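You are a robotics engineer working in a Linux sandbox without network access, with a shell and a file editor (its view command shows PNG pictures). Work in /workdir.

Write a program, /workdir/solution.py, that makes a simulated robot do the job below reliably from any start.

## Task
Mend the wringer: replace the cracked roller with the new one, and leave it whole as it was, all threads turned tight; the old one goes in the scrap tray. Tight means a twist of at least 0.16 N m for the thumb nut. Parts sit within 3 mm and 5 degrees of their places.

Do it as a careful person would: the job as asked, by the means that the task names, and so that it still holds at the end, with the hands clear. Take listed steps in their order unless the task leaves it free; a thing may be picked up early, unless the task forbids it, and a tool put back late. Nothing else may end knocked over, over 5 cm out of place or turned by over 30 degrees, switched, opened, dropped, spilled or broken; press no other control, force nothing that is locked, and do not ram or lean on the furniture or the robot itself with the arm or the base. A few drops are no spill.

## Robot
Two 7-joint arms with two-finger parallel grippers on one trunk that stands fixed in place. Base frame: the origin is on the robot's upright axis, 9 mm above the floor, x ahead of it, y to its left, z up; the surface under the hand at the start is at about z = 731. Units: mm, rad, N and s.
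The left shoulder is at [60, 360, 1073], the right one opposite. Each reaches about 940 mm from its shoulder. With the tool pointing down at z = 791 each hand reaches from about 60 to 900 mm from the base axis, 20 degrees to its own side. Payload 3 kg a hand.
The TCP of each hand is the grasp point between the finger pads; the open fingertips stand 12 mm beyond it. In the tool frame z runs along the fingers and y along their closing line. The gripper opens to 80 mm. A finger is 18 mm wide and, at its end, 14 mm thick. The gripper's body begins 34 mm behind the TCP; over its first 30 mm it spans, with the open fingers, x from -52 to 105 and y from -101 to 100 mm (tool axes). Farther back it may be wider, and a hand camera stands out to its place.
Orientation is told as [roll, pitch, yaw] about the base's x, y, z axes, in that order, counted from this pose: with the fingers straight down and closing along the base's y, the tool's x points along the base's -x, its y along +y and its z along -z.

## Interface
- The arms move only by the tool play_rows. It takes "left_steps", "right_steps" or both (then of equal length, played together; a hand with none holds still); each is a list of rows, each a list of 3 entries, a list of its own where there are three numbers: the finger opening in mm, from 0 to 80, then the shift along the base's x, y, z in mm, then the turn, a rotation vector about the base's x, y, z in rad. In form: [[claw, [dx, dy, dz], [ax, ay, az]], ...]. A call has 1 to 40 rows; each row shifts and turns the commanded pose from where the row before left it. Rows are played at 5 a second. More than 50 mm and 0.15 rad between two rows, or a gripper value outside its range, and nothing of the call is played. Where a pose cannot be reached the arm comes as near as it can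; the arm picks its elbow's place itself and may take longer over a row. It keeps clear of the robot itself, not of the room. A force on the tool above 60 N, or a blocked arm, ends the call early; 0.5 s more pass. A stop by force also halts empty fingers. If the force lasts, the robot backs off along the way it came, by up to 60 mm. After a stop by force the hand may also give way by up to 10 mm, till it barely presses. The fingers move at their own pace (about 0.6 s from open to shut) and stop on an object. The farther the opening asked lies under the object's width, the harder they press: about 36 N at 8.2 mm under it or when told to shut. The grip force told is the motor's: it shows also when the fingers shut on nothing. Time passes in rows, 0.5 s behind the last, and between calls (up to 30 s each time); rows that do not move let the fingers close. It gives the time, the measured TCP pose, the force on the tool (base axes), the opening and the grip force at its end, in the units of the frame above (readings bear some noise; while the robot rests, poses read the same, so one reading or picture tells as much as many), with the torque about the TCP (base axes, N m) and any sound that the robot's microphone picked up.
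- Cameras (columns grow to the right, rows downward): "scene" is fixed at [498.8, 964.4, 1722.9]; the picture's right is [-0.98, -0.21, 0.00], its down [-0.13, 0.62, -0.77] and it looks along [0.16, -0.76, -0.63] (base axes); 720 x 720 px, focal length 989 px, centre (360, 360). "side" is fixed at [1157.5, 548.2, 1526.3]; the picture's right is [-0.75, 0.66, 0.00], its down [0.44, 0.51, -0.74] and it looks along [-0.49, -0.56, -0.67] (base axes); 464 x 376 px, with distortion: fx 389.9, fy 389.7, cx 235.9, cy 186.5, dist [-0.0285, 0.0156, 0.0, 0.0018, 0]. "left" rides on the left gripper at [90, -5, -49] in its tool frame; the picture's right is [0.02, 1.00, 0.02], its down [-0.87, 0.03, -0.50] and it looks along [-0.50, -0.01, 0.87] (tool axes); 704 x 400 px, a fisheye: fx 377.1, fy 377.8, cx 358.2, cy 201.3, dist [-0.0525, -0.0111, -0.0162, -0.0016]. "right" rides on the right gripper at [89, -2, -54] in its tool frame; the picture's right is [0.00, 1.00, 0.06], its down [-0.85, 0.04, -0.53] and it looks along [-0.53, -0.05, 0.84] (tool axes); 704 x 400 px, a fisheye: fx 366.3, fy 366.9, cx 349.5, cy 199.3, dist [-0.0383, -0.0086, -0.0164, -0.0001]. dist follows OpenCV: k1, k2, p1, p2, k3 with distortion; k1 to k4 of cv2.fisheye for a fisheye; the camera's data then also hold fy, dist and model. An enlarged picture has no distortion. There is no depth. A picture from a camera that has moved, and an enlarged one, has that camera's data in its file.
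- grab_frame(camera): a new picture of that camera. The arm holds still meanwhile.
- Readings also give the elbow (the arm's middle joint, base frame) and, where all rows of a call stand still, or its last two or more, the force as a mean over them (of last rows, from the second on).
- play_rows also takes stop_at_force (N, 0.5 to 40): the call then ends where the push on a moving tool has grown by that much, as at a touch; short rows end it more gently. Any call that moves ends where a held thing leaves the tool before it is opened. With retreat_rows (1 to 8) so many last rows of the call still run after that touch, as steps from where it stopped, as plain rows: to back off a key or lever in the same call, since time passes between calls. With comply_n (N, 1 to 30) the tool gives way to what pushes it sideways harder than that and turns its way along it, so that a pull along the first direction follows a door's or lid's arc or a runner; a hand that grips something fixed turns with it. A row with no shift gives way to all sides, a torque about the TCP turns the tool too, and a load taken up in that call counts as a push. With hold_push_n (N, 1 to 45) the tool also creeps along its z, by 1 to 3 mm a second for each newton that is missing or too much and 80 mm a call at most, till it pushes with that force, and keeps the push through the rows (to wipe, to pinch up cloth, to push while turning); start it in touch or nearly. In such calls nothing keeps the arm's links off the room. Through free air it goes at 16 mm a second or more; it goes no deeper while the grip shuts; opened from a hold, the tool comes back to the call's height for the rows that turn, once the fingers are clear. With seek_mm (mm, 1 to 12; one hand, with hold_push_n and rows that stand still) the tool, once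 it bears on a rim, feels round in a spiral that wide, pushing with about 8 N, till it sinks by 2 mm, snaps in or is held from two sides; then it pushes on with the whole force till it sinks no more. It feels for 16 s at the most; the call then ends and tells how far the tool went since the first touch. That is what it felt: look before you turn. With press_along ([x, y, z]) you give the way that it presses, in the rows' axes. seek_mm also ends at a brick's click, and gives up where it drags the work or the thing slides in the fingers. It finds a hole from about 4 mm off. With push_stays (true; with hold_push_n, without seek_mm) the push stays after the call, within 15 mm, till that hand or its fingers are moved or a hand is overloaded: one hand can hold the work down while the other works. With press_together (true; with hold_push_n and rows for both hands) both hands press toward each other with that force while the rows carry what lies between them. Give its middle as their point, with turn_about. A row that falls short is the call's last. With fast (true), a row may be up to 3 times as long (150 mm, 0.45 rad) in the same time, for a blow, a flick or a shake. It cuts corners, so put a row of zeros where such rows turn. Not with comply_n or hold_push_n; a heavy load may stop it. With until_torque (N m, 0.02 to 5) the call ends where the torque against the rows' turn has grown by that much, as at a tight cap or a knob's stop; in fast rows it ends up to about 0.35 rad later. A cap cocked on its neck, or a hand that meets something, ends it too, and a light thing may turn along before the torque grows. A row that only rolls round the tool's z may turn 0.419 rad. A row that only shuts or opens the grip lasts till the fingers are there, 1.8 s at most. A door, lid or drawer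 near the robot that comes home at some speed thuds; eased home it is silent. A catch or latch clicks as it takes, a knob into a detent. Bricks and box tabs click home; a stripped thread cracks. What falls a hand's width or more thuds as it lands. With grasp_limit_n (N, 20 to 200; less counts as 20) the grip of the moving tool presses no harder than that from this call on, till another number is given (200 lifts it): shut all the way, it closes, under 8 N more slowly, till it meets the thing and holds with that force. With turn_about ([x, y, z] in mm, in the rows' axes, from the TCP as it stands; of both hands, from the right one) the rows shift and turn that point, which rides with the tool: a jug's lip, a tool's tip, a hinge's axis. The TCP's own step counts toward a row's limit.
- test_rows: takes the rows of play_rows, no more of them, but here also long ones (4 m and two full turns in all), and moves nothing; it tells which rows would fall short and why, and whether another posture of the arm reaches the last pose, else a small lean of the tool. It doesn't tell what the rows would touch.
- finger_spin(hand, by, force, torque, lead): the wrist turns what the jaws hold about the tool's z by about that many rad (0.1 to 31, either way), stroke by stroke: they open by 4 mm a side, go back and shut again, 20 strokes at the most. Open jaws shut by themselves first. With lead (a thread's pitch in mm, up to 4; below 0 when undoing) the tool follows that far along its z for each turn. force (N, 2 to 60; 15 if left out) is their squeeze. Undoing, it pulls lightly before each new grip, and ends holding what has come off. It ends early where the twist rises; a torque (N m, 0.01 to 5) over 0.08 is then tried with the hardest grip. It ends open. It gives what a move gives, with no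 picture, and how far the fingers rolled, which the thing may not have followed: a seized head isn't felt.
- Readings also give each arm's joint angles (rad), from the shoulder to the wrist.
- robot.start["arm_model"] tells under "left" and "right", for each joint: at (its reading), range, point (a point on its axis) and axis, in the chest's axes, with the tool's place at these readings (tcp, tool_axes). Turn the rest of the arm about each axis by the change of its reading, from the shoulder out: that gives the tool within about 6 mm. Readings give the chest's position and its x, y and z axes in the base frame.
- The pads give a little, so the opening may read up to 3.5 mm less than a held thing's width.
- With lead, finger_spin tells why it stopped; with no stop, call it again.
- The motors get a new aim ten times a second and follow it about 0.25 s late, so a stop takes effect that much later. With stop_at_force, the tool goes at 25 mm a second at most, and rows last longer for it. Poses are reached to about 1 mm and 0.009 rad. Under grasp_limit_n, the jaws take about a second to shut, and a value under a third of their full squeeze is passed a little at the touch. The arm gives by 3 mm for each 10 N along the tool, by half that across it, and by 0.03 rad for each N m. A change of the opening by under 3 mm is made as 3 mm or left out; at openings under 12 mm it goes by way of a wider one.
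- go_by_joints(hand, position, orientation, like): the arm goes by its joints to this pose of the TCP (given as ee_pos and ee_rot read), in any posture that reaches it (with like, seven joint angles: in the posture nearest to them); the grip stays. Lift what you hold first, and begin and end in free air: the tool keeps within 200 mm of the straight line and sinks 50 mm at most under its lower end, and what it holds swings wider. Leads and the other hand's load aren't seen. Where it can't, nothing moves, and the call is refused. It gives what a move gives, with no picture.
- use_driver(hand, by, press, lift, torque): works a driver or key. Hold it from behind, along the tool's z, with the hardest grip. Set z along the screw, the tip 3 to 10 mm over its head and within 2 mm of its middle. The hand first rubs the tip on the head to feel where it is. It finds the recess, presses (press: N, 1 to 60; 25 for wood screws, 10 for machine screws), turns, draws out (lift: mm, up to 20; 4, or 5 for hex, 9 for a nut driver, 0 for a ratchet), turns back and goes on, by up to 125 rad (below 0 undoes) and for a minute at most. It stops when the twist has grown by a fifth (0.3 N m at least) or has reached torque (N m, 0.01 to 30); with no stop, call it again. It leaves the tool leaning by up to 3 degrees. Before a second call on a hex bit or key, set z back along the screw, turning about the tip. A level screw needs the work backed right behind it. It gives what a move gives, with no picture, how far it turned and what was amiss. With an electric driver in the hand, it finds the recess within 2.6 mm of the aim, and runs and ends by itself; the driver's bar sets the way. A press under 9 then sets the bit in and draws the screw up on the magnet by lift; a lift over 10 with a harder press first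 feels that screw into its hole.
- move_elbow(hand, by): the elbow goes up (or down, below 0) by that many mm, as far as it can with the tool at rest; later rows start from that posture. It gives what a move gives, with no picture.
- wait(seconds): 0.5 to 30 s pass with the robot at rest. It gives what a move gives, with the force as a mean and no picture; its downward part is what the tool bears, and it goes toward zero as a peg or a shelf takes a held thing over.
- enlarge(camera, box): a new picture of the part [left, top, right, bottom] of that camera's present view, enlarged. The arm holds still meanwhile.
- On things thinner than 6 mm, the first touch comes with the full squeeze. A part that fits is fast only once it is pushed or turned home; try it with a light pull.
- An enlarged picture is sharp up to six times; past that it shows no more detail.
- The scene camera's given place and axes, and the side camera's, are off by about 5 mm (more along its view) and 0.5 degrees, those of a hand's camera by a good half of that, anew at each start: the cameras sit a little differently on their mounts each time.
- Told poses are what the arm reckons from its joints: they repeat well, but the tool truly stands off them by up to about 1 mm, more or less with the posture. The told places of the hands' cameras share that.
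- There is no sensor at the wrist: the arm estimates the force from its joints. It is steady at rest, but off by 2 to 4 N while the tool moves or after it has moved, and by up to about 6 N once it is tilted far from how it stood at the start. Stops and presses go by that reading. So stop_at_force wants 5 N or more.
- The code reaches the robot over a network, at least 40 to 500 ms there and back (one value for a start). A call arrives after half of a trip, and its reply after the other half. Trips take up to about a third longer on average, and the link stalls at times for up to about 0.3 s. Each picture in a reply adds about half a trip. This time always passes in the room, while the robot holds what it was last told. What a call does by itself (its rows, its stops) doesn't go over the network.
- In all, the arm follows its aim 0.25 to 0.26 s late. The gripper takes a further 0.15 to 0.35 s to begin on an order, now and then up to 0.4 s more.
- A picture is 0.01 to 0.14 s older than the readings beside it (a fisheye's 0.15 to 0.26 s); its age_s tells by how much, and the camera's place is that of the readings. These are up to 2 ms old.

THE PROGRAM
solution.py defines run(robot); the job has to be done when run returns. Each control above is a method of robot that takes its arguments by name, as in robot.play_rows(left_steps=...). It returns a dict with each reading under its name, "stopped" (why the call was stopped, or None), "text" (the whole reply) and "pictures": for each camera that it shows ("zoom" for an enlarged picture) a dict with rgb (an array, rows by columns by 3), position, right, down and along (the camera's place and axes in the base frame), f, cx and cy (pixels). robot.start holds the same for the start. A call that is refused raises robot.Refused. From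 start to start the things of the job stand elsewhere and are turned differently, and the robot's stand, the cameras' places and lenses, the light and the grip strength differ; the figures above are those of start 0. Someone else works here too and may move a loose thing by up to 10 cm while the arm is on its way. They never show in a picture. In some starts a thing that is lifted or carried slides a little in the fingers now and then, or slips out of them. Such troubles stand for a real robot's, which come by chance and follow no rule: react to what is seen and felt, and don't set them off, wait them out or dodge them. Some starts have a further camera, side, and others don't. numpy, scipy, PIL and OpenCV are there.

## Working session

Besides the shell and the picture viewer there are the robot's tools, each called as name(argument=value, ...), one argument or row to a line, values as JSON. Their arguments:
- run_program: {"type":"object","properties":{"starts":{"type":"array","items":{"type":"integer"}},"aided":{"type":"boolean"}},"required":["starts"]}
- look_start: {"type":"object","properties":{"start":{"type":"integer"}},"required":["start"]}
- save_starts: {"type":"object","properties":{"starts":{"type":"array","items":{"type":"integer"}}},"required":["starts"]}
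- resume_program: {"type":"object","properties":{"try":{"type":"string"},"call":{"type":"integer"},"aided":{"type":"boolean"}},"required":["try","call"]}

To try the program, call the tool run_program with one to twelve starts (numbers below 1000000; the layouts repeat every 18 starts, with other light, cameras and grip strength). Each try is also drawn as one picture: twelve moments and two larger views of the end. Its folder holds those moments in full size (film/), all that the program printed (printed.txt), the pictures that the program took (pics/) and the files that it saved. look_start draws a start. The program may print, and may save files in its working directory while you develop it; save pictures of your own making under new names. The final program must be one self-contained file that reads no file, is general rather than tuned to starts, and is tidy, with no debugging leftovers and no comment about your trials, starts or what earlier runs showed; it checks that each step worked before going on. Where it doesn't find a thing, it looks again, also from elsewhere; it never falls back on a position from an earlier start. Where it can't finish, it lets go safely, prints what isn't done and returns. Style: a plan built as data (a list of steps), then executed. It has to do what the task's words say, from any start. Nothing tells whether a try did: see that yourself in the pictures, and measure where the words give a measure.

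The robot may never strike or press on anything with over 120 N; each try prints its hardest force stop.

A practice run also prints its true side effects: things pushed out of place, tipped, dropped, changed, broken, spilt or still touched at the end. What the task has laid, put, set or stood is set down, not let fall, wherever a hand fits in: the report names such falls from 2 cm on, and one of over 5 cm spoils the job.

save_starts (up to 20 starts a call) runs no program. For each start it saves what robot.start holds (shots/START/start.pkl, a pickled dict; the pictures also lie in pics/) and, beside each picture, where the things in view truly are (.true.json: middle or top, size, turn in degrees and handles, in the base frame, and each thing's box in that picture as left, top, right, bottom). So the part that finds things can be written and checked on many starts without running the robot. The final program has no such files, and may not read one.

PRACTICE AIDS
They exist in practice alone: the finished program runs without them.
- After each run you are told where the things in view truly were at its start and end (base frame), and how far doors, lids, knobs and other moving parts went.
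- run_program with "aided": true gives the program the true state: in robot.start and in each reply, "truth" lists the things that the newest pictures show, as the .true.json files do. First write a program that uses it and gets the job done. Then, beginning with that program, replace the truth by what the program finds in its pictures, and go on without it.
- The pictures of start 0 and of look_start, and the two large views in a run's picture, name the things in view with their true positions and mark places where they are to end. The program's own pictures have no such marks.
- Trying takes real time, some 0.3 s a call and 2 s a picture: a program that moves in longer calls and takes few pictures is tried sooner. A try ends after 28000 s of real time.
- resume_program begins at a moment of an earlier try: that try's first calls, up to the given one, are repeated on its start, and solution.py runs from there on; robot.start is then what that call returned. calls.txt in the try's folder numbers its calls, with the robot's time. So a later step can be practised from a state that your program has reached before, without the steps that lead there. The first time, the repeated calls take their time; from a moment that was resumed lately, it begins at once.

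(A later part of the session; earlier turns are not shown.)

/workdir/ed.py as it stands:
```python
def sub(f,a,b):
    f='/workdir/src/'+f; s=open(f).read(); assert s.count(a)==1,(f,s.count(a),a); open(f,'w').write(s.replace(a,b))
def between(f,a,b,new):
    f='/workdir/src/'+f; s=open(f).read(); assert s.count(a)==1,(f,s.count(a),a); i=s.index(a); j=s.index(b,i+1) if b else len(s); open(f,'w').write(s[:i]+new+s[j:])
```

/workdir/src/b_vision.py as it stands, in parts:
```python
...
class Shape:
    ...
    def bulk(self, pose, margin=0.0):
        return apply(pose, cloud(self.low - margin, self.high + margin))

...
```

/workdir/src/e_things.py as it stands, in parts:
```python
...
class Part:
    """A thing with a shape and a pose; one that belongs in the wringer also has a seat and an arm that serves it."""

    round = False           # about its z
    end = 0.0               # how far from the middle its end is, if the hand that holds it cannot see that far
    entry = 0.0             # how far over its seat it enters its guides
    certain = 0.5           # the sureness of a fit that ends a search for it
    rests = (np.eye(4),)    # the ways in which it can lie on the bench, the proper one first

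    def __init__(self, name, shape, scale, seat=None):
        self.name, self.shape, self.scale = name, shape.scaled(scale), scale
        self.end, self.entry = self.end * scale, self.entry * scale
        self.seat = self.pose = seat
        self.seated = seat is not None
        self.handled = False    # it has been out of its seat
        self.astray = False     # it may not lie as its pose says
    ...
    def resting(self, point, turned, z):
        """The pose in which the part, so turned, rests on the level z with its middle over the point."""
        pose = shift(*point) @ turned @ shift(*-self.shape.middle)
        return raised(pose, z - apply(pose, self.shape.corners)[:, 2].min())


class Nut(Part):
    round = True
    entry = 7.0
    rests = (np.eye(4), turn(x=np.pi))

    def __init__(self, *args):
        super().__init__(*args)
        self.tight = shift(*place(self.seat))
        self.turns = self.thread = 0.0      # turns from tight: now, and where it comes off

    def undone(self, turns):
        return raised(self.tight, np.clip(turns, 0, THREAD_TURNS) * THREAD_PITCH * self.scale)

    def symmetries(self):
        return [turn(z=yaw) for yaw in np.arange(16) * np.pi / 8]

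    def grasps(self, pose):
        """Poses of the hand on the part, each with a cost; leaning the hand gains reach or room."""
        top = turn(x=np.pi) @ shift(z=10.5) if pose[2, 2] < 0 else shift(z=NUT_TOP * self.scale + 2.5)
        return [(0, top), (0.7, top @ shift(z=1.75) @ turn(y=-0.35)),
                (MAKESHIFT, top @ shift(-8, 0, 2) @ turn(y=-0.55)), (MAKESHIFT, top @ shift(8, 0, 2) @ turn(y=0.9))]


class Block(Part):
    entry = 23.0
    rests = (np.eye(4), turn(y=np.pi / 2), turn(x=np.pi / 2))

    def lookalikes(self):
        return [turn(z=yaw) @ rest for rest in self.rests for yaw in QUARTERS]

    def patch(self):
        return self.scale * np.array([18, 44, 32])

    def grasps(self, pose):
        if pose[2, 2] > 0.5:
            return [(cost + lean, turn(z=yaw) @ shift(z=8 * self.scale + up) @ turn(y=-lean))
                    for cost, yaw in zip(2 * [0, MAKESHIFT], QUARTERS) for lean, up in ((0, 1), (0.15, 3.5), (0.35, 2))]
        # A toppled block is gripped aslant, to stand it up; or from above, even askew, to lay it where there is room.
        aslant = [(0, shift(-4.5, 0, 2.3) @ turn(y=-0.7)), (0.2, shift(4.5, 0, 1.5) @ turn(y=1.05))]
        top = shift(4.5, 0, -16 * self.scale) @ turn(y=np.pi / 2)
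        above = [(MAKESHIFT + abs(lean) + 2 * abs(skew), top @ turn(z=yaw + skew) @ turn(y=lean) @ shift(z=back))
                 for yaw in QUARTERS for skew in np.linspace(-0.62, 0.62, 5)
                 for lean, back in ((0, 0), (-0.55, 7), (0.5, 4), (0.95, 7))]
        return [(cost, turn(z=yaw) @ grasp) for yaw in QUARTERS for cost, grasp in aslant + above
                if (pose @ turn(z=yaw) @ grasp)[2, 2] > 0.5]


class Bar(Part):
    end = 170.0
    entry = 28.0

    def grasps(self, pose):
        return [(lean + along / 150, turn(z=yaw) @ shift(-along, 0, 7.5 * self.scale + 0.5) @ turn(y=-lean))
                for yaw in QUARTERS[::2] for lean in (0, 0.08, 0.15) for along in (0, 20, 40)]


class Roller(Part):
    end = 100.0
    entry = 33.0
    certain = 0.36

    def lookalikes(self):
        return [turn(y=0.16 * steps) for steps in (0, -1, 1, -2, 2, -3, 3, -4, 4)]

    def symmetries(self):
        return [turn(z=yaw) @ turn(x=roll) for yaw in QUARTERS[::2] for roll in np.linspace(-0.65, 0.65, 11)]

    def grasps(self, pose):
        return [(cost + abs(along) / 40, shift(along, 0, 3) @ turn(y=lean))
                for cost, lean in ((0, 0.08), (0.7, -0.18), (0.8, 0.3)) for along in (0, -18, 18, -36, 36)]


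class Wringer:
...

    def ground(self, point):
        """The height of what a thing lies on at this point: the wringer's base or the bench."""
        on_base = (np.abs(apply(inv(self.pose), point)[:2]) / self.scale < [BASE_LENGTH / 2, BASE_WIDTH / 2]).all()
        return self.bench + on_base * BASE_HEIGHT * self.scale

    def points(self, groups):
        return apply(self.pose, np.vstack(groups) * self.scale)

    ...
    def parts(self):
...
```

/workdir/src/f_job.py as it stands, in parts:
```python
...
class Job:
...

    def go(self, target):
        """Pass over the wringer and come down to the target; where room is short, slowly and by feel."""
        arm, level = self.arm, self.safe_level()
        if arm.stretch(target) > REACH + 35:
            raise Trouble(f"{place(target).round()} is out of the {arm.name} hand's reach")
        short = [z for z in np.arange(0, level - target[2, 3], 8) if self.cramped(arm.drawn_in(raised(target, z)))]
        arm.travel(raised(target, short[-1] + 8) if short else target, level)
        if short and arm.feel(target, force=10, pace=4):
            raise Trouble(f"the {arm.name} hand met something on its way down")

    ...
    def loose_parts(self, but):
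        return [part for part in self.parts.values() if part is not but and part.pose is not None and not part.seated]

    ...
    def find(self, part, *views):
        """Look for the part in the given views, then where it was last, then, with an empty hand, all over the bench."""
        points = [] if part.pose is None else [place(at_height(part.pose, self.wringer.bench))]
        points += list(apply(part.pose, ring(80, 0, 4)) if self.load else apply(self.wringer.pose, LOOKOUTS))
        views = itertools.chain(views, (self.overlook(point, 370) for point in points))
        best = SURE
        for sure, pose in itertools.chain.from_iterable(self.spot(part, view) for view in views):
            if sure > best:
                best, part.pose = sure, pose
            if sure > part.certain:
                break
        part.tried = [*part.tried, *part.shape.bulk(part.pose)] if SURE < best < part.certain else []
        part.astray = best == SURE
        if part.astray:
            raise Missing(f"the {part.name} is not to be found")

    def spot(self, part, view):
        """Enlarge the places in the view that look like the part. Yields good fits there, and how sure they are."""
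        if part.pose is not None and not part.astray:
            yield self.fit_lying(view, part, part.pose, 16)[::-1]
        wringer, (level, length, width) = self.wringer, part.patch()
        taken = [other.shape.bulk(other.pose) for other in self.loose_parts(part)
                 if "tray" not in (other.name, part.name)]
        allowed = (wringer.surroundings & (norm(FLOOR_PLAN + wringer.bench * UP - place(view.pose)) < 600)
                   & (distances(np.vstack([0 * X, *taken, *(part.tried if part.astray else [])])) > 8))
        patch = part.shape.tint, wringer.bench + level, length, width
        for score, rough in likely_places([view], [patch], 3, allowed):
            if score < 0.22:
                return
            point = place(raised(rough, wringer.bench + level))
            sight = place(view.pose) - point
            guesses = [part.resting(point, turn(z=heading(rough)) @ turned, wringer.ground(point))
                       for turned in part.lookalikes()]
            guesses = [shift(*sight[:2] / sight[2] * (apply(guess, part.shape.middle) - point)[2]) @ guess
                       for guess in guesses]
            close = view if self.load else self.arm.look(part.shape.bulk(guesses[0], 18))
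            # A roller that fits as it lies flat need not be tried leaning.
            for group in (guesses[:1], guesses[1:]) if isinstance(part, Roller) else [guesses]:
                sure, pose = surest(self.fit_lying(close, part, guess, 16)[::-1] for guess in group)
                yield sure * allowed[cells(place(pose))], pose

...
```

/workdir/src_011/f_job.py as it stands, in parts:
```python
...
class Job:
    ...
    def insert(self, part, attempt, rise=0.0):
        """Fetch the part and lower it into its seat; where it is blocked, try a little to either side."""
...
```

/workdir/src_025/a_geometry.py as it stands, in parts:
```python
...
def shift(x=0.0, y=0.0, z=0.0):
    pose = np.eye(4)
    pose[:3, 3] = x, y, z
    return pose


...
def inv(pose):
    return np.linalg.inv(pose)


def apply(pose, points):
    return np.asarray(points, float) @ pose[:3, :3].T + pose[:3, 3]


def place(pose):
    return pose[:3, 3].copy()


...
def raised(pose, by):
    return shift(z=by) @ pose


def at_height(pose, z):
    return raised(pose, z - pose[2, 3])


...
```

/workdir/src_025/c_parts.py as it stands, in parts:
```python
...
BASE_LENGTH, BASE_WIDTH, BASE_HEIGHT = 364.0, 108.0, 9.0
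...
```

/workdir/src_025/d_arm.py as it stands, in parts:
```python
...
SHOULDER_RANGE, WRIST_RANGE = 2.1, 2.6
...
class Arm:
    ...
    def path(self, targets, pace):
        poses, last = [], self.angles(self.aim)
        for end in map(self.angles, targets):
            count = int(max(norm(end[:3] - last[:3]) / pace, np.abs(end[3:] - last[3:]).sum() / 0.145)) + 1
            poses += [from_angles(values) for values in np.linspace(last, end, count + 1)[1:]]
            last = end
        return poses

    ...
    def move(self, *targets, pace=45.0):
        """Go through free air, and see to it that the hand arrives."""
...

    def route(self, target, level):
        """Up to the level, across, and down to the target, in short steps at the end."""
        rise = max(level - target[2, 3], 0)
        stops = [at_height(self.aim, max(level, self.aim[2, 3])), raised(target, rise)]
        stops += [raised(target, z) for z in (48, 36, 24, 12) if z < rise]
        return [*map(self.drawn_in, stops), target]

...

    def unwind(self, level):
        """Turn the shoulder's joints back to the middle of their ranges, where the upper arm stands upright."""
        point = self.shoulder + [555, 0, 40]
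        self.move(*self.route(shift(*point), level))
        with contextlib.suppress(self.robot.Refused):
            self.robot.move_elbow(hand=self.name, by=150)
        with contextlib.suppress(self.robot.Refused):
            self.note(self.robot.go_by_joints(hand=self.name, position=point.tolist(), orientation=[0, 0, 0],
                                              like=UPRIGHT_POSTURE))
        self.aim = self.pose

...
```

```bash
cd /workdir && cat src/c_parts.py src/z_dev.py stress.py build.py res.py ed.py
```

```text
# ---------------------------------------------------------------- the wringer's design
# Sizes at scale 1. The wringer's axes: x along the rollers, y toward the robot, z up from the bench.

STUD_X, STUD_TOP, POST_TOP = 152.0, 200.0, 150.0
BLOCK_X = 120.0
ROLLER_Z, BLOCK_Z, BAR_Z, NUT_Z = 115.5, 161.5, 177.0, 193.5
NUT_TOP = 4.5
THREAD_PITCH, THREAD_TURNS = 1.25, 7.3
BASE_LENGTH, BASE_WIDTH, BASE_HEIGHT = 364.0, 108.0, 9.0
TRAY_LENGTH, TRAY_WIDTH, TRAY_HEIGHT, TRAY_WALL = 310.0, 100.0, 30.0, 4.0
ROUGH_SCALE, ROUGH_BENCH = 0.96, 738.0


def is_brass(tones):
    return np.maximum(ramp(tones[..., 2], 0.2, 0.7), 0.5 * ramp(tones[..., 0], 0.3, 0.6))


def is_dark_wood(tones):
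    return ramp(tones[..., 1], 0.3, 0.65)


def is_light_wood(tones):
    return ramp(tones[..., 1] + tones[..., 2], 0.15, 0.45) * ramp(tones[..., 1] - tones[..., 2], 1.0, 0.7)


def is_white(tones):
    return ramp(tones[..., 0], 0.0, 0.3) * ramp(norm(tones[..., 1:]), 0.5, 0.25)


def is_red(tones):
    return ramp(tones[..., 1], 0.45, 0.8) * ramp(tones[..., 1] - tones[..., 2], 0.2, 0.5)


def is_green(tones):
    return ramp(tones[..., 1], -0.15, -0.35) * ramp(tones[..., 0], 0.0, -0.3)


def is_bench(tones):
    tones = cv2.medianBlur(tones, 5)
    return ramp(norm(tones[..., 1:]), 0.2, 0.1) * ramp(np.abs(tones[..., 0] + 0.1), 0.5, 0.4)


def nut_shape():
    """Its origin is the middle of the knurled head; a boss hangs below."""
    rims = (14.2, 4.5), (4.25, 4.5), (14.2, -4.5), (7.8, -8.5), (4.25, -8.5)
    marks = [(ring(radius, z), np.sign(z) * UP) for radius, z in rims]
    return Shape([drum(15.05, -4.5, 4.5, 0.8), drum(8, -8.5, -4.5, 0.3)], marks, is_brass)


def block_shape():
    """Its origin is the middle of the head; two cheeks and the web between them hang below."""
    cheeks = [slab(5, 28, -36, -8, 1.0, 0.6) + 11.5 * s * X for s in (-1, 1)]
    joints = [(box([13.8 * s], [-12, 12], [-8.3, -7.5]), s * X) for s in (-1, 1)]
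    grooves = [(box([-9, 9], [14 * s], [-36, -8]), s * Y) for s in (-1, 1)]
    solids = [slab(28, 28, -8, 8, 2.0, 1.2), *cheeks, box([-8, 8], [-5.7, 5.7], [-40, -8])]
    return Shape(solids, joints + grooves, is_light_wood)


def bar_shape():
    holes = [(ring(5.0, 7.5 * s) + x * X, s * UP) for x in (-STUD_X, STUD_X) for s in (-1, 1)]
    return Shape([slab(340, 32, -7.5, 7.5, 8, 1.2)], holes, is_dark_wood)


def roller_shape(tint):
    drums = drum(19.9, -100, 100, 1.0), drum(9, -110.5, 110.5, 0.6), drum(6, -133, 133, 0.6)
    ends = [(apply(turn(y=np.pi / 2), ring(19.5, 99.7 * s)), s * X) for s in (-1, 1)]
    return Shape([apply(turn(y=np.pi / 2), d) for d in drums], ends, tint)


def tray_shape():
    return Shape([slab(TRAY_LENGTH, TRAY_WIDTH, 0, TRAY_HEIGHT, 8, 1.0)], [], is_red, tolerance=2.4)


def spot_wringer(views):
    """How well a green base under a wooden bar shows in the views, and its rough pose."""
    sizes = ROUGH_SCALE * np.array([[BASE_HEIGHT, BASE_LENGTH, BASE_WIDTH], [BAR_Z, 340, 40]]) + ROUGH_BENCH * X
    (score, pose), = likely_places(views, [(is_green, *sizes[0]), (is_dark_wood, *sizes[1])])
    faces_away = pose[:3, 1] @ place(pose) > 0
    return score, raised(pose, ROUGH_BENCH) @ turn(z=np.pi * faces_away)




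# ================= development only
import pickle as _pk, time as _tm, sys as _sys, traceback as _tb
np.set_printoptions(precision=2, suppress=True, linewidth=200)
_log = open("dev.txt", "w"); _n = [0]; _S = {}
def _L(*a):
    _print(*a, file=_log, flush=True)
_print = print
def print(*a):
    _L("PRINT", *a)
    if _sys.exc_info()[1] and not isinstance(_sys.exc_info()[1], Trouble): _L("BUG", _tb.format_exc())
    if not str(a[0]).isupper(): _print(" ".join(map(str, a))[:90])
_fit = fit
def fit(view, shape, pose, ways, spans):
    t = _tm.process_time(); p, q = _fit(view, shape, pose, ways, spans); _n[0] += 1
    name = next((k for k, v in _S["job"].parts.items() if v.shape is shape), "?"); who = _sys._getframe(1).f_code.co_name.replace("<genexpr>", "fit_lying")
    g = gap(np.eye(4), inv(pose) @ p); tr = ""
    key = {"nut": "thumb nut", "block": "bearing block", "bar": "pressure bar", "old roller": "cracked roller", "new roller": "new roller"}.get(name.replace("left ", "").replace("right ", ""))
    c = apply(p, (shape.low + shape.high) / 2); T = [t_ for t_ in _S.get("truth") or [] if t_["name"] == key]
    if T:
        b = min(T, key=lambda t_: norm(np.array(t_["centre"]) - c)); tr = f"err {c - b['centre']} tilt {b.get('tilt')} yaw {b.get('yaw')}/{np.degrees(heading(p)):.0f}"
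    _L(f"FIT {_n[0]} {who} {name} q={q:.2f} d={g[:3]} {np.degrees(g[3:])} at {place(p)} {tr} {_tm.process_time() - t:.1f}s")
    lens = dict(view.lens); lens["rgb"] = cv2.imencode(".jpg", lens["rgb"], [cv2.IMWRITE_JPEG_QUALITY, 96])[1]
    _pk.dump(dict(lens=lens, corr=inv(view.told) @ view.pose, screens=view.screens, cast=view.cast, name=name, who=who, scale=_S["job"].wringer.scale, pose=pose, ways=ways, spans=spans, p=p, q=q, truth=T, hand=_S["job"].arm.pose), open(f"fit{_n[0]:03d}.pkl", "wb"))
    return p, q
class _R:
    def __init__(s, r): s.r = r; s.start = r.start; s.Refused = r.Refused; s.n = 0
    def __getattr__(s, name):
        def call(**k):
            r = getattr(s.r, name)(**k); s.n += 1
            if name in ("enlarge", "grab_frame"): _S["truth"] = r.get("truth")
            if "time" in r: _S["t"] = r["time"]
            if name in ("go_by_joints", "move_elbow"): _L("UNTWIST", name, k["hand"], r[k["hand"] + "_joint angles"], r["stopped"])
            if name == "play_rows":
                h = "left" if "left_steps" in k else "right"
                extra = [l for l in r["text"].split("\n") if not l.startswith(("left_", "right_", "chest", "time", "right joints", "left joints"))]
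                _L(f" c{s.n} t{r['time']} {h[0]} {len(k[h + '_steps'])} {_sys._getframe(2).f_code.co_name}", r[h + "_ee_pos"], r[h + "_ee_rot"], "F", r[h + "_contact_force"], "Tz", r[h + "_torque"][2], "w", r[h + "_grip_width"], r[h + "_finger_force"], "J", np.round(r[h + "_joint angles"], 1), *[e[:170] for e in extra])
            return r
        return call
def _wrap(name, after):
    f = getattr(Job, name)
    def g(self, *a, **k):
        r = f(self, *a, **k); _L(name.upper(), *after(self, r, *a)); return r
    setattr(Job, name, g)
_wrap("slide_in", lambda s, r, t, e: (s.load.name, gap(t, s.arm.pose).round(3)))
_wrap("choose_grasp", lambda s, r, p, g: (p.name, r[0].name, gap(np.eye(4), r[1]), r[2]))
_wrap("free_place", lambda s, r: (s.load.name, gap(np.eye(4), r)))
_wrap("set_down", lambda s, r, *a: (s.load.name, "%.1f" % r))
_Job_init = Job.__init__
def _init(self, robot): _S["job"] = self; _Job_init(self, robot)
Job.__init__ = _init
def _state(job):
    arms = [{k: getattr(a, k) for k in ("aim", "opening", "correction", "gauged", "cast", "mount")} | {"lens": {**a.lens, "rgb": a.lens["rgb"].shape}} for a in job.arms]
    parts = {n: {k: (v.name if k == "arm" and v else v) for k, v in vars(p).items() if k not in ("shape", "failures", "tried")} for n, p in job.parts.items()}
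    return dict(W=job.wringer.pose, k=job.wringer.scale, vacant=job.vacant, arms=arms, parts=parts, arm=job.arm.name, call=job.robot.n)
def _restore(robot, blob):
    import base64, zlib
    s = _pk.loads(zlib.decompress(base64.b64decode(blob)))
    robot.start = dict(robot.wait(seconds=0.5)); robot.start["pictures"] = {h: {**a["lens"], "rgb": np.zeros(a["lens"]["rgb"], np.uint8)} for h, a in zip(HANDS, s["arms"])}
    job = Job(robot); job.wringer = Wringer(s["W"], s["k"]); job.parts = job.wringer.parts(); job.vacant = s["vacant"]; job.arm = job.arms[HANDS.index(s["arm"])]
    for a, d in zip(job.arms, s["arms"]): vars(a).update({k: v for k, v in d.items() if k != "lens"})
    for n, d in s["parts"].items():
        vars(job.parts[n]).update(d); job.parts[n].arm = d["arm"] and job.arms[HANDS.index(d["arm"])]
    return job
def _go_on(job, first):
    for step in PLAN[list(map(title, PLAN)).index(first):]:
        if not carry_out(job, step): return carry_out(job, PLAN[-1])
_carry = carry_out
def carry_out(job, step):
    if job.wringer: _pk.dump(_state(job), open(f"state_{title(step).replace(' ', '_')}.pkl", "wb"))
    _L("STEP", title(step), "call", job.robot.n, "t", _S.get("t")); ok = _carry(job, step)
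    if step[0] is Job.find_wringer and ok:
        _L("W", place(job.wringer.pose), np.degrees(heading(job.wringer.pose)), "k %.4f" % job.wringer.scale, *[gap(np.eye(4), a.correction) * [1, 1, 1, 57, 57, 57] for a in job.arms])
        for p in job.parts.values():
            if p.arm: _L("  ", p.name, p.arm.name, p.arm.angles(p.seat @ p.grasp), "%.0f" % p.arm.stretch(p.seat @ p.grasp))
    if step[0] is Job.survey_bench and ok: cv2.imwrite("vacant.png", job.vacant.astype(np.uint8) * 255)
    return ok and title(step) != _STOP
_run = run
def run(robot):
    try: _run(_R(robot))
    except Exception: _L(_tb.format_exc()); _print(_tb.format_exc()[-600:])
    _L("END", _S.get("t"))
_rng = np.random.default_rng(); _D = {"left": None, "n": {}}
_take = Job.take
def _take2(self, part, pose):
    _take(self, part, pose); kind = part.name.split()[-1]
    p = {"nut": .08, "block": .35, "bar": .2, "roller": .3}[kind] * (_D["n"].get(part.name, 0) < 1)
    _D["left"] = int(_rng.integers(3, 16 if kind == "roller" or _rng.random() < .6 else 28)) if _rng.random() < p else None
Job.take = _take2
_play = Arm.play
def _play2(self, poses, **o):
    if self.load_width and _D["left"] is not None:
        if _D["left"] < len(poses):
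            n = _D["left"]; _D["left"] = None; name = _S["job"].load.name; _D["n"][name] = _D["n"].get(name, 0) + 1
            batch = [self.aim] + (list(poses) + [poses[-1]] * 3)[:n + 3]; rows = self.rows(batch)
            for r in rows[n:]: r[0] = self.width + 6
            self.note(self.robot.play_rows(**{f"{self.name}_steps": rows})); self.aim = batch[-1]
            _L("DROP", name, place(inv(_S["job"].wringer.pose) @ self.pose))
            return _play(self, [self.aim] * 3)
        _D["left"] -= len(poses)
    return _play(self, poses, **o)
Arm.play = _play2
_find = Job.find
def _find2(self, part, *v):
    try: _find(self, part, *v)
    finally:
        if part.name != "tray" and part.pose is not None:
            key = {"nut": "thumb nut", "block": "bearing block", "bar": "pressure bar", "old roller": "cracked roller", "new roller": "new roller"}[part.name.replace("left ", "").replace("right ", "")]
            _L("FOUND", part.name, not part.astray, apply(inv(self.wringer.pose) @ part.pose, part.shape.middle).round(), "up %.1f" % part.pose[2, 2], "truth", *[(apply(inv(self.wringer.pose), t["centre"]).round().tolist(), t.get("tilt")) for t in _S.get("truth") or [] if t["name"] == key])
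Job.find = _find2
import glob,sys
src=''.join(open(f).read() for f in sorted(glob.glob('/workdir/src/[a-y]_*.py')))
if len(sys.argv)>1 and sys.argv[1]=='dev':
    src+=open('/workdir/src/z_dev.py').read()+'_STOP = %r\n'%(sys.argv[2] if len(sys.argv)>2 else None)
    if len(sys.argv)>3: src+=open(sys.argv[3]).read()
open('/workdir/solution.py','w').write(src); compile(src,'solution.py','exec'); print(len(src.split('\n')),'lines')
"""res.py statefile 'first step' [stop-title [body.py]] -> builds solution.py for resume_program"""
import sys,pickle,base64,zlib,os,subprocess
raw=open(sys.argv[1],'rb').read(); print('call',pickle.loads(raw)['call'])
body=open(sys.argv[4]).read() if len(sys.argv)>4 else 'def _body(job): pass\n'
open('/tmp/extra.py','w').write('_BLOB = %r\n%sdef _run(robot):\n    job = _restore(robot, _BLOB); _body(job); _go_on(job, %r)\n'%(base64.b64encode(zlib.compress(raw)).decode(),body,sys.argv[2]))
subprocess.run(['python','/workdir/build.py','dev',sys.argv[3] if len(sys.argv)>3 else 'none','/tmp/extra.py'])
def sub(f,a,b):
    f='/workdir/src/'+f; s=open(f).read(); assert s.count(a)==1,(f,s.count(a),a); open(f,'w').write(s.replace(a,b))
def between(f,a,b,new):
    f='/workdir/src/'+f; s=open(f).read(); assert s.count(a)==1,(f,s.count(a),a); i=s.index(a); j=s.index(b,i+1) if b else len(s); open(f,'w').write(s[:i]+new+s[j:])
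```

```bash
cd /workdir && cat > /tmp/e1.py <<'EOF'
import sys; sys.path.insert(0,'/workdir')
from ed import *
between('d_arm.py','    def route(self, target, level):','    def unwind(self','''    def route(self, target, level, vias=()):
        """Up to the level, across by way of the vias, and down to the target, in short steps at the end."""
        stops = [at_height(pose, max(level, pose[2, 3])) for pose in (self.aim, *vias, target)]
        stops += [raised(target, z) for z in (48, 36, 24, 12) if z < level - target[2, 3]]
        return [*map(self.drawn_in, stops), target]

    def travel(self, target, level, vias=()):
        """Follow the route, and once more if the upper arm spins round on the way."""
        for _ in range(2):
            if self.spin > SHOULDER_RANGE:
                self.unwind(level)
            self.move(*self.route(target, level, vias))
            if self.spin <= SHOULDER_RANGE:
                return

''')
sub('f_job.py','''    def go(self, target):''','''    def porch(self, target):
        """The pose in front of the wringer through which a load passes on its way out of it or into it, if any."""
        inside = [pose for pose in (self.arm.aim, target) if self.wringer.covers(place(pose))]
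        return [shift(*80 * self.wringer.pose[:3, 1]) @ inside[0]] if self.load and len(inside) == 1 else []

    def go(self, target):''')
sub('f_job.py','''if short else target, level)''','''if short else target, level, self.porch(target))''')
between('e_things.py','    def ground(self, point):','    def points(self','''    def covers(self, point):
        """Whether the point is over the wringer's base."""
        return (np.abs(apply(inv(self.pose), point)[:2]) / self.scale < [BASE_LENGTH / 2, BASE_WIDTH / 2]).all()

    def ground(self, point):
        """The height of what a thing lies on at this point."""
        return self.bench + self.covers(point) * BASE_HEIGHT * self.scale

''')
sub('f_job.py','''        taken = [other.shape.bulk(other.pose) for other in self.loose_parts(part)
                 if "tray" not in (other.name, part.name)]''','''        taken = [other.shape.bulk(other.pose) for other in self.loose_parts(part) if other.name.endswith(part.doubles)]''')
sub('e_things.py','''    rests = (np.eye(4),)    # the ways''','''    doubles = ()            # the kinds of things that could be taken for it
    rests = (np.eye(4),)    # the ways''')
sub('e_things.py','''    entry = 7.0
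''','''    entry = 7.0
    doubles = ("nut", "block")
''')
sub('e_things.py','''    entry = 23.0
''','''    entry = 23.0
    doubles = ("nut", "block", "bar", "roller")
''')
sub('e_things.py','''    entry = 28.0
''','''    entry = 28.0
    doubles = ("tray", "old roller")
''')
sub('e_things.py','''    certain = 0.36
''','''    certain = 0.36
    doubles = ("roller",)
''')
sub('f_job.py','''"""Look for the part in the given views, then where it was last, then, with an empty hand, all over the bench."""''','''"""Look for the part in the given views, where it was last, and, with an empty hand, all over the bench."""''')
EOF
python /tmp/e1.py && python build.py && awk 'length>120{print FILENAME": "FNR}' src/[a-f]_*.py; ls runs | tail -14; python dg.py 026 'DROP' '2,4,9,12,17' 140
```

```text
1682 lines
026_start4
026_start6
026_start8
026_start9
912_start0
912_start1
912_start11
912_start13
912_start14
912_start16
912_start3
912_start4
912_start7
912_start8
2 DROP right block [0.82 105.53 254.29] 
4 DROP right block [-87.32 31.23 266.75] 
9 DROP right block [-207.48 -0.23 269.95] 
17 DROP right block [-293.35 11.66 56.17] 
17 DROP left block [120.27 145.83 212.17] 
17 DROP new roller [197.05 31.42 231.47] 
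```

```bash
cd /workdir && for s in 2 4 9; do echo == $s; grep -n -B3 -A4 'DROP' runs/026_start$s/dev.txt | cut -c1-130; grep -n STEP runs/026_start$s/dev.txt | tail -4; done; ls *.py | tr '\n' ' '
```

```text
== 2
167- c177 t388.4 r 8 _play2 [782.0, -195.5, 926.5] [-0.004, 0.0, 1.55] F [0.1, 0.1, -0.8] Tz -0.17 w 25.0 41.2 J [-0.1  0.8  0.5  
168-FREE_PLACE right block [655.   -55.   767.16   0.     0.     1.55]
169- c178 t390.4 r 6 move [679.6, -82.0, 984.3] [-0.007, 0.0, 1.555] F [0.2, -0.8, 0.4] Tz -0.01 w 31.0 0.1 J [-0.   0.5  0.6  1.6
170:DROP right block [  0.82 105.53 254.29]
171- c179 t392.2 r 3 _play2 [679.5, -82.7, 984.4] [-0.005, -0.002, 1.555] F [0.3, -0.5, 0.1] Tz 0.01 w 0.0 32.0 J [-0.   0.5  0.6 
172-PRINT remove right block: it slipped out of the fingers
173- c180 t393.6 r 2 _play2 [679.5, -82.7, 984.4] [-0.005, -0.002, 1.555] F [0.3, -0.5, 0.1] Tz 0.0 w 13.9 0.0 J [-0.   0.5  0.6  
174- c181 t396.2 r 9 _play2 [679.8, -82.5, 1023.4] [-0.005, -0.002, 1.555] F [0.3, 0.1, 0.1] Tz -0.15 w 13.9 0.0 J [-0.   0.5  0.6
112:STEP remove right nut call 122 t 257.4
146:STEP remove bar call 157 t 348.6
161:STEP remove right block call 171 t 375.9
307:STEP stand clear call 249 t 569.2
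== 4
232-FIT 39 check_grip right block q=0.78 d=[ 0.29  0.36 -0.2 ] [ 0. -0. -0.] at [615.52 -33.51 787.01] err [-0.51 -0.51 -0.74] til
233- c241 t510.7 r 5 _play2 [615.4, -33.5, 816.0] [0.002, -0.005, 1.557] F [-1.2, -1.4, -1.3] Tz -0.12 w 26.2 60.8 J [ 0.   0.8  0
234- c242 t513.2 r 9 move [742.1, -155.6, 1014.6] [0.009, -0.01, 1.562] F [-1.4, 0.0, 1.1] Tz -0.05 w 32.3 0.1 J [-0.2  0.7  0.6  
235:DROP right block [-87.32  31.23 266.75]
236- c243 t514.9 r 3 _play2 [742.0, -155.9, 1014.6] [0.002, -0.011, 1.56] F [-0.8, -0.7, 0.6] Tz 0.1 w 0.0 42.9 J [-0.2  0.7  0.6 
237-PRINT install right block: it slipped out of the fingers
238- c244 t516.3 r 2 _play2 [742.0, -155.9, 1014.6] [0.002, -0.011, 1.56] F [-0.9, -0.8, 0.4] Tz 0.09 w 13.9 0.0 J [-0.2  0.7  0.6
239- c245 t518.8 r 9 _play2 [741.6, -156.4, 1053.8] [0.004, -0.011, 1.562] F [-0.3, -0.8, 0.0] Tz -0.28 w 13.9 0.2 J [-0.2  0.6  0
185:STEP install new roller call 194 t 404.1
205:STEP install left block call 213 t 452.6
224:STEP install right block call 232 t 492.0
387:STEP stand clear call 316 t 694.2
== 9
298-FIT 53 check_grip right block q=0.86 d=[-0.47  0.11 -0.6 ] [-0.  0.  0.] at [ 721.01 -453.36  769.52] err [ 0.01  0.64 -1.23] 
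299- c301 t586.1 r 5 _play2 [720.2, -453.0, 801.2] [0.0, -0.15, 1.442] F [-1.0, -0.2, 0.5] Tz -0.12 w 26.6 31.7 J [-0.6  0.8  0.4 
300- c302 t589.9 r 16 move [731.5, -366.1, 1000.7] [0.003, -0.15, -0.129] F [0.3, -1.1, -0.7] Tz 0.03 w 32.8 0.0 J [-0.3  0.4  0.3
301:DROP right block [-207.48   -0.23  269.95]
302- c303 t591.7 r 3 _play2 [731.3, -365.4, 1000.8] [0.004, -0.15, -0.126] F [-1.0, -1.0, 0.1] Tz -0.02 w 0.0 24.6 J [-0.3  0.4  0
303-PRINT install right block: it slipped out of the fingers
304- c304 t592.9 r 2 _play2 [731.3, -365.5, 1000.8] [0.004, -0.15, -0.126] F [-0.7, -0.8, 0.0] Tz -0.03 w 14.0 0.1 J [-0.3  0.4  0
305- c305 t595.1 r 8 _play2 [731.1, -365.3, 1041.5] [0.004, -0.15, -0.126] F [-0.8, -1.6, -1.5] Tz -0.13 w 14.0 0.0 J [-0.3  0.3  
214:STEP install new roller call 225 t 429.9
241:STEP install left block call 251 t 487.3
262:STEP install right block call 273 t 532.0
370:STEP stand clear call 370 t 725.6
aft.py b_flip.py bias.py build.py dev.py dev_old.py dg.py ed.py exp2.py exp3.py exp_lib.py fp.py lg.py mont.py off.py recal.py refit.py res.py show.py sl.py slips.py solution.py stress.py t1.py t10.py t11.py t12.py t13.py t14.py t15.py t16.py t17.py t2.py t3.py t4.py t5.py t6.py t7.py t8.py t9.py truth.py 
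```

```bash
cd /workdir && cat > b_lost.py <<'EOF'
def _body(job):
    part = job.parts["right block"]; job.arm = job.arms[1]
    for a in job.arms: a.aim = a.pose; a.opening = a.width
    part.handled = part.astray = True; part.seated = False
    part.pose = part.resting(place(job.arm.pose), np.eye(4), job.wringer.bench)
EOF
python res.py runs/026_start4/state_install_right_block.pkl 'install right block' 'install right block' b_lost.py
```

```text
1774 lines
call 232
```

resume_program(
  try="026_start4",
  call=245,
  aided=true,
)

```text
start 4: the program ran to its end; ended at 783 s after 105 calls; force stops 3, the hardest at 81 N; side effects: wringer block1 is still touched; picture: runs/027_start4/film.png
truly, at the start (base frame, mm): new roller middle [679.0, 131.0, 767.0], turned -86.0 degrees; bearing block middle [775.0, 50.0, 891.0], turned -91.0 degrees; bearing block middle [773.0, -186.0, 891.0], turned -91.0 degrees; pressure bar middle [774.0, -68.0, 922.0], turned -91.0 degrees; thumb nut middle [776.0, 81.0, 936.0], turned -91.0 degrees; thumb nut middle [773.0, -217.0, 936.0], turned -91.0 degrees; cracked roller middle [774.0, -68.0, 862.0], turned -91.0 degrees; scrap tray top [627.0, -331.0, 752.0], turned -85.0 degrees; scrap tray middle [627.0, -331.0, 763.0], turned -85.0 degrees; wringer crank middle [774.0, -86.0, 826.0], turned to -0.0 degrees (shut 0.0, open 360.0)
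truly, at the end (base frame, mm): new roller middle [774.0, -68.0, 861.0], turned -90.0 degrees; bearing block middle [775.0, 50.0, 891.0], turned -91.0 degrees; bearing block middle [734.0, -107.0, 787.0], turned -82.0 degrees; pressure bar middle [755.0, -455.0, 756.0], turned -79.0 degrees; thumb nut middle [774.0, 226.0, 755.0], turned -25.0 degrees; thumb nut middle [646.0, -104.0, 755.0], turned -120.0 degrees; cracked roller middle [632.0, -334.0, 772.0], turned -86.0 degrees; scrap tray top [627.0, -331.0, 752.0], turned -85.0 degrees; wringer crank middle [774.0, -86.0, 826.0], turned to 0.9 degrees (shut 0.0, open 360.0); scrap tray middle [627.0, -331.0, 763.0], turned -85.0 degrees; roller cradle middle [620.0, 119.0, 755.0], turned -78.0 degrees; hand wringer leaflet middle [1114.0, -101.0, 885.0], turned -94.0 degrees
truly, parts that move: wringer crank turns from 0 (shut) to 360 (open) degrees: -0 at the start, -0 to 0.9 on the way, 0.9 at the end
install right block: the right hand was stopped on its way
install right block: the right hand met something on its way down
install right block: the right hand met something on its way down
install right block: the right hand met something on its way down
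install right block: the right hand met something on its way down
install right block: the right hand met something on its way down
stand clear: the right hand met something on its way down
stand clear: the right hand met something on its way down
stand clear: the right hand was stopped on its way
stand clear: the right hand met something on its way down
stand clear: the right hand met something on its way down
stand clear: the right hand was stopped on its way
```

```bash
cd /workdir && grep -v '^FIT' runs/027_start4/dev.txt | cut -c1-260 | head -40
```

```text
STEP install right block call 1 t 520.0
 c2 t523.7 r 11 move [628.1, -185.3, 1006.4] [0.002, -0.003, 0.291] F [-0.1, -0.5, 0.3] Tz 0.14 w 79.9 0.1 J [-0.2  0.2  0.5  2.  -0.1  1.   0.1]
 c8 t548.4 r 5 move [556.4, -113.8, 1005.9] [0.0, -0.002, 0.455] F [-0.7, -1.6, 1.0] Tz -0.01 w 79.9 0.0 J [-0.1  0.1  0.6  2.1 -0.1  0.9  0.1]
 c14 t574.4 r 9 move [614.3, -386.5, 1006.3] [0.006, 0.0, -0.056] F [-0.4, -0.9, -0.5] Tz -0.05 w 79.9 0.1 J [-0.4  0.1  0.3  2.1 -0.   0.9  0. ]
CHOOSE_GRASP right block right [ -3.31   8.57 -20.38  -1.81   2.22   1.29] False
 c20 t606.2 r 31 move [683.7, -107.4, 850.2] [0.002, 0.101, -2.983] F [-1.1, -1.3, 1.1] Tz 0.26 w 70.0 0.0 J [-0.2  0.8  0.7  1.8 -0.7  0.8 -2.5]
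 c22 t608.2 r 1 move [685.8, -109.0, 850.0] [0.002, 0.101, -2.974] F [-0.7, 0.3, 0.9] Tz 0.14 w 70.0 0.1 J [-0.2  0.8  0.7  1.8 -0.7  0.8 -2.5]
 c26 t614.4 r 16 move [722.0, -111.0, 896.2] [0.007, 0.95, -3.003] F [-0.2, 0.3, 3.3] Tz 0.49 w 62.9 0.1 J [-0.   0.6  0.4  1.8 -2.3  0.4 -0.9]
 c27 t619.3 r 21 feel [721.6, -110.9, 815.7] [0.007, 0.95, -3.002] F [0.0, 1.2, 2.8] Tz 0.33 w 62.9 0.0 J [-0.   0.8  0.4  1.8 -2.5  0.5 -0.8]
 c28 t622.0 r 10 feel [721.9, -110.6, 780.3] [0.007, 0.95, -3.002] F [-0.7, 0.8, 3.7] Tz 0.34 w 62.9 0.1 J [-0.   0.9  0.4  1.7 -2.5  0.5 -0.7]
 c29 t623.7 r 2 jaws [721.8, -110.6, 779.8] [0.007, 0.95, -3.002] F [-0.2, 1.3, 2.7] Tz 0.31 w 26.9 61.0 J [-0.   0.9  0.4  1.7 -2.5  0.5 -0.7]
 c31 t626.3 r 5 feel [721.0, -110.5, 797.7] [0.002, 0.941, -3.006] F [-0.6, -0.2, -4.7] Tz 0.23 w 26.9 61.6 J [-0.   0.8  0.4  1.8 -2.5  0.5 -0.8]
FREE_PLACE right block [ 604.53 -602.46  761.62    0.62    1.85    1.85]
 c35 t636.0 r 40 move [599.9, -534.9, 1027.2] [0.009, 0.953, -1.345] F [-1.3, -1.9, -0.6] Tz 0.07 w 26.5 61.3 J [-0.4  0.5 -0.2  1.6  0.7  1.8  0.7]
 c36 t639.4 r 14 move [592.3, -615.3, 807.6] [0.002, 0.953, -2.217] F [-1.0, -1.1, 2.3] Tz 0.5 w 26.5 60.4 J [-0.5  0.7 -0.2  1.9  1.3  1.1  0.6]
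 c38 t641.5 r 1 move [593.8, -617.5, 805.6] [0.002, 0.951, -2.217] F [-0.3, 0.0, 1.1] Tz 0.35 w 26.5 61.3 J [-0.5  0.7 -0.2  1.9  1.3  1.1  0.6]
 c41 t644.9 r 3 move [593.5, -618.2, 792.6] [0.004, 0.969, -2.211] F [-9.2, 4.9, 30.5] Tz 0.56 w 26.5 61.0 J [-0.5  0.7 -0.2  1.9  1.3  1.2  0.6]
 c43 t646.9 r 1 move [594.2, -618.2, 792.5] [0.003, 0.958, -2.213] F [-12.0, 5.5, 58.0] Tz 0.65 w 26.5 60.9 J [-0.5  0.7 -0.2  1.9  1.3  1.2  0.6]
 c45 t649.1 r 1 move [595.7, -620.8, 792.3] [0.007, 0.958, -2.21] F [-3.6, -0.2, 8.5] Tz 0.45 w 26.5 61.4 J [-0.5  0.7 -0.2  1.9  1.3  1.2  0.6] stops so far: 1, the hardest at 81 N stopped in row 1 (right hand): the force on the tool passed its limit at 81 N 
PRINT install right block: the right hand was stopped on its way
 c47 t652.7 r 9 feel [595.9, -619.4, 829.8] [0.005, 0.96, -2.213] F [-1.0, -1.7, 0.1] Tz 0.31 w 26.5 61.3 J [-0.5  0.6 -0.2  1.9  1.3  1.2  0.6] stops so far: 1, the hardest at 81 N
 c48 t661.4 r 40 move [637.5, -150.9, 1024.4] [0.011, 0.951, 2.85] F [-0.3, 0.3, 3.5] Tz 0.21 w 26.5 61.7 J [ 0.1  0.1  0.4  2.2 -1.6  0.6 -1.1] stops so far: 1, the hardest at 81 N
 c49 t664.5 r 12 move [721.1, -111.4, 885.3] [0.0, 0.949, -3.012] F [-1.1, 0.1, 2.7] Tz 0.24 w 26.5 60.7 J [-0.   0.6  0.4  1.8 -2.3  0.4 -0.9] stops so far: 1, the hardest at 81 N
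 c51 t666.6 r 1 move [721.7, -110.1, 886.2] [0.012, 0.949, -2.993] F [-2.7, 1.0, 0.6] Tz 0.25 w 26.5 61.2 J [-0.   0.6  0.4  1.8 -2.3  0.4 -0.9] stops so far: 1, the hardest at 81 N
 c52 t669.3 r 19 feel [720.6, -110.2, 856.3] [0.013, 0.948, -2.993] F [-3.5, -0.3, 2.4] Tz 0.32 w 26.5 61.3 J [-0.   0.7  0.4  1.8 -2.4  0.4 -0.8] stops so far: 1, the hardest at 81 N stopped in row 10 (right hand): the force on the tool changed by as much as 
PRINT install right block: the right hand met something on its way down
 c54 t672.9 r 9 feel [721.4, -109.9, 896.7] [0.016, 0.951, -2.992] F [-2.9, -0.7, 0.4] Tz 0.2 w 26.5 61.4 J [-0.   0.6  0.4  1.8 -2.3  0.4 -0.9] stops so far: 1, the hardest at 81 N
 c55 t675.8 r 11 move [722.3, -110.5, 885.8] [0.009, 0.953, -3.005] F [-3.7, -1.0, 1.5] Tz 0.35 w 26.5 60.7 J [ 0.   0.6  0.3  1.8 -2.3  0.4 -0.8] stops so far: 1, the hardest at 81 N
 c56 t678.4 r 19 feel [721.6, -110.4, 859.9] [0.009, 0.953, -3.005] F [-4.5, -1.6, 2.4] Tz 0.34 w 26.5 60.8 J [-0.   0.7  0.4  1.8 -2.4  0.4 -0.8] stops so far: 1, the hardest at 81 N stopped in row 9 (right hand): the force on the tool changed by as much as w
PRINT install right block: the right hand met something on its way down
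 c58 t682.0 r 9 feel [722.6, -110.9, 900.5] [0.011, 0.958, -3.004] F [-2.2, 0.5, 2.9] Tz 0.19 w 26.5 60.8 J [-0.   0.6  0.4  1.8 -2.3  0.4 -0.9] stops so far: 1, the hardest at 81 N
 c59 t684.9 r 11 move [722.6, -110.8, 886.4] [-0.005, 0.948, -3.008] F [-4.3, -0.4, 0.7] Tz 0.32 w 26.5 61.2 J [ 0.   0.6  0.4  1.8 -2.4  0.3 -0.8] stops so far: 1, the hardest at 81 N
 c60 t687.4 r 19 feel [723.1, -110.3, 863.6] [-0.002, 0.955, -3.007] F [-1.4, 1.1, 3.0] Tz 0.09 w 26.5 61.1 J [ 0.   0.7  0.4  1.8 -2.4  0.4 -0.8] stops so far: 1, the hardest at 81 N stopped in row 9 (right hand): the force on the tool changed by as much as w
PRINT install right block: the right hand met something on its way down
 c62 t691.0 r 9 feel [723.3, -111.2, 902.9] [-0.002, 0.955, -3.007] F [0.1, 0.2, 1.8] Tz 0.17 w 26.5 60.6 J [ 0.   0.6  0.3  1.8 -2.3  0.3 -0.9] stops so far: 1, the hardest at 81 N
 c63 t693.9 r 11 move [722.0, -111.2, 885.4] [0.014, 0.942, -2.993] F [-1.8, 0.1, 3.3] Tz 0.41 w 26.5 60.3 J [ 0.   0.6  0.3  1.8 -2.3  0.3 -0.8] stops so far: 1, the hardest at 81 N
 c64 t696.5 r 19 feel [722.4, -111.2, 862.1] [0.017, 0.949, -2.995] F [-0.1, -0.4, 2.5] Tz 0.31 w 26.5 60.5 J [ 0.   0.7  0.3  1.8 -2.4  0.4 -0.8] stops so far: 1, the hardest at 81 N stopped in row 9 (right hand): the force on the tool changed by as much as w
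PRINT install right block: the right hand met something on its way down
 c66 t700.1 r 9 feel [722.4, -111.5, 901.5] [0.018, 0.951, -2.995] F [-1.0, -0.2, 1.1] Tz 0.17 w 26.5 61.0 J [ 0.   0.6  0.3  1.8 -2.3  0.3 -0.9] stops so far: 1, the hardest at 81 N
 c67 t703.0 r 11 move [722.1, -110.4, 885.9] [0.005, 0.946, -3.005] F [-0.4, 0.3, 2.5] Tz 0.43 w 26.5 61.1 J [ 0.1  0.6  0.3  1.8 -2.3  0.3 -0.8] stops so far: 1, the hardest at 81 N
```

View /workdir/runs/027_start4/film.png

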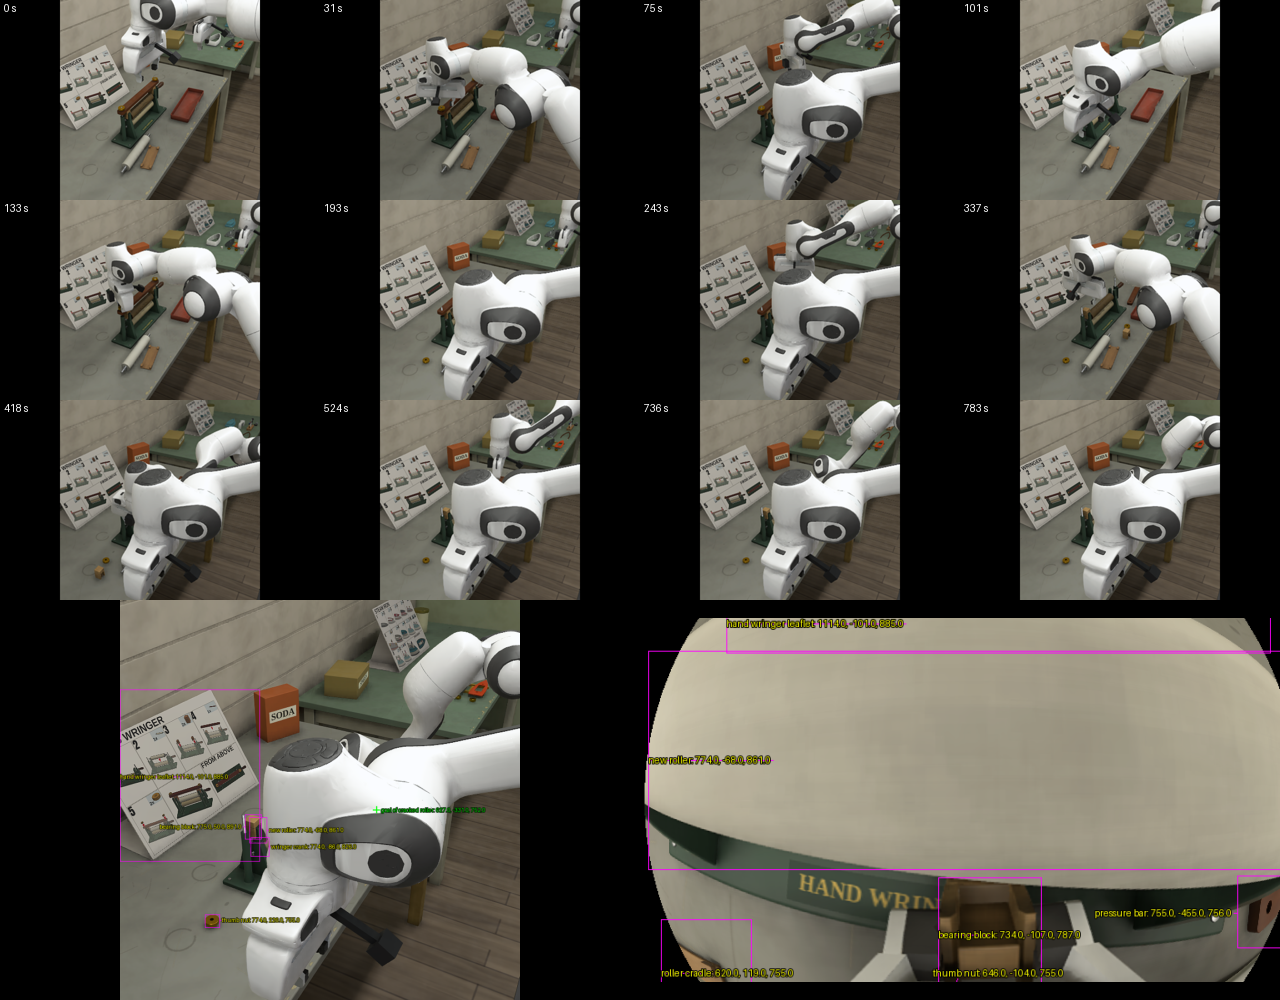

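```bash
cd /workdir && grep -n '^FIT' runs/027_start4/dev.txt | tail -6 | cut -c1-200; ls runs/027_start4/pics | tail -8; ls runs/027_start4/film; sed -n '285,292p' runs/027_start4/calls.txt | cut -c1-400
```

```text
112:FIT 108 fit_lying right block q=0.58 d=[-12.18   0.    -4.78] [ 0.   -5.04 -0.  ] at [ 747.17 -115.27  770.48] err [ 4.05  0.69 -3.52] tilt 90 yaw -117.0/64 0.5s
116:FIT 109 fit_lying right block q=0.36 d=[-4.61  0.   -4.69] [ 0.   -1.81 -0.  ] at [ 740.93 -117.34  770.48] err [-1.97 -0.93 -3.52] tilt 90 yaw -117.0/62 0.6s
121:FIT 110 check_grip right block q=0.19 d=[ 0.34 -4.03 -0.96] [ 0.  0. -0.] at [ 738.8  -108.61  766.41] err [-16.88  -2.1   -7.57] tilt 90 yaw -86.0/95 0.6s
127:FIT 111 check_grip right block q=0.22 d=[-0.39 -4.7   0.99] [ 1.76 -0.   -0.07] at [ 606.04 -602.86  791.66] err [-3.95 -5.02  3.15] tilt 146 yaw -37.0/141 0.6s
168:FIT 112 check_grip right block q=0.37 d=[ 0.22  2.07 -6.07] [-10.68   0.     0.42] at [ 733.87 -108.64  806.95] err [-11.55  -2.13  10.15] tilt 151 yaw -82.0/96 0.6s
182:FIT 113 check_grip right block q=0.41 d=[0.13 0.65 0.85] [-1.18  0.    0.05] at [ 740.11 -107.7   806.36] err [-8.56 -1.16 12.07] tilt 162 yaw -82.0/95 0.6s
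321_zoom.json
321_zoom.png
331_zoom.json
331_zoom.png
380_zoom.json
380_zoom.png
396_zoom.json
396_zoom.png
00_0s.png
01_31s.png
02_75s.png
03_101s.png
04_133s.png
05_193s.png
06_243s.png
07_337s.png
08_418s.png
09_524s.png
10_736s.png
11_783s.png
285 642.9 s enlarge
286 644.9 s play_rows
287 646.0 s wait
288 646.9 s play_rows
289 648.1 s wait
290 649.1 s play_rows
291 650.2 s wait
292 652.7 s play_rows
```

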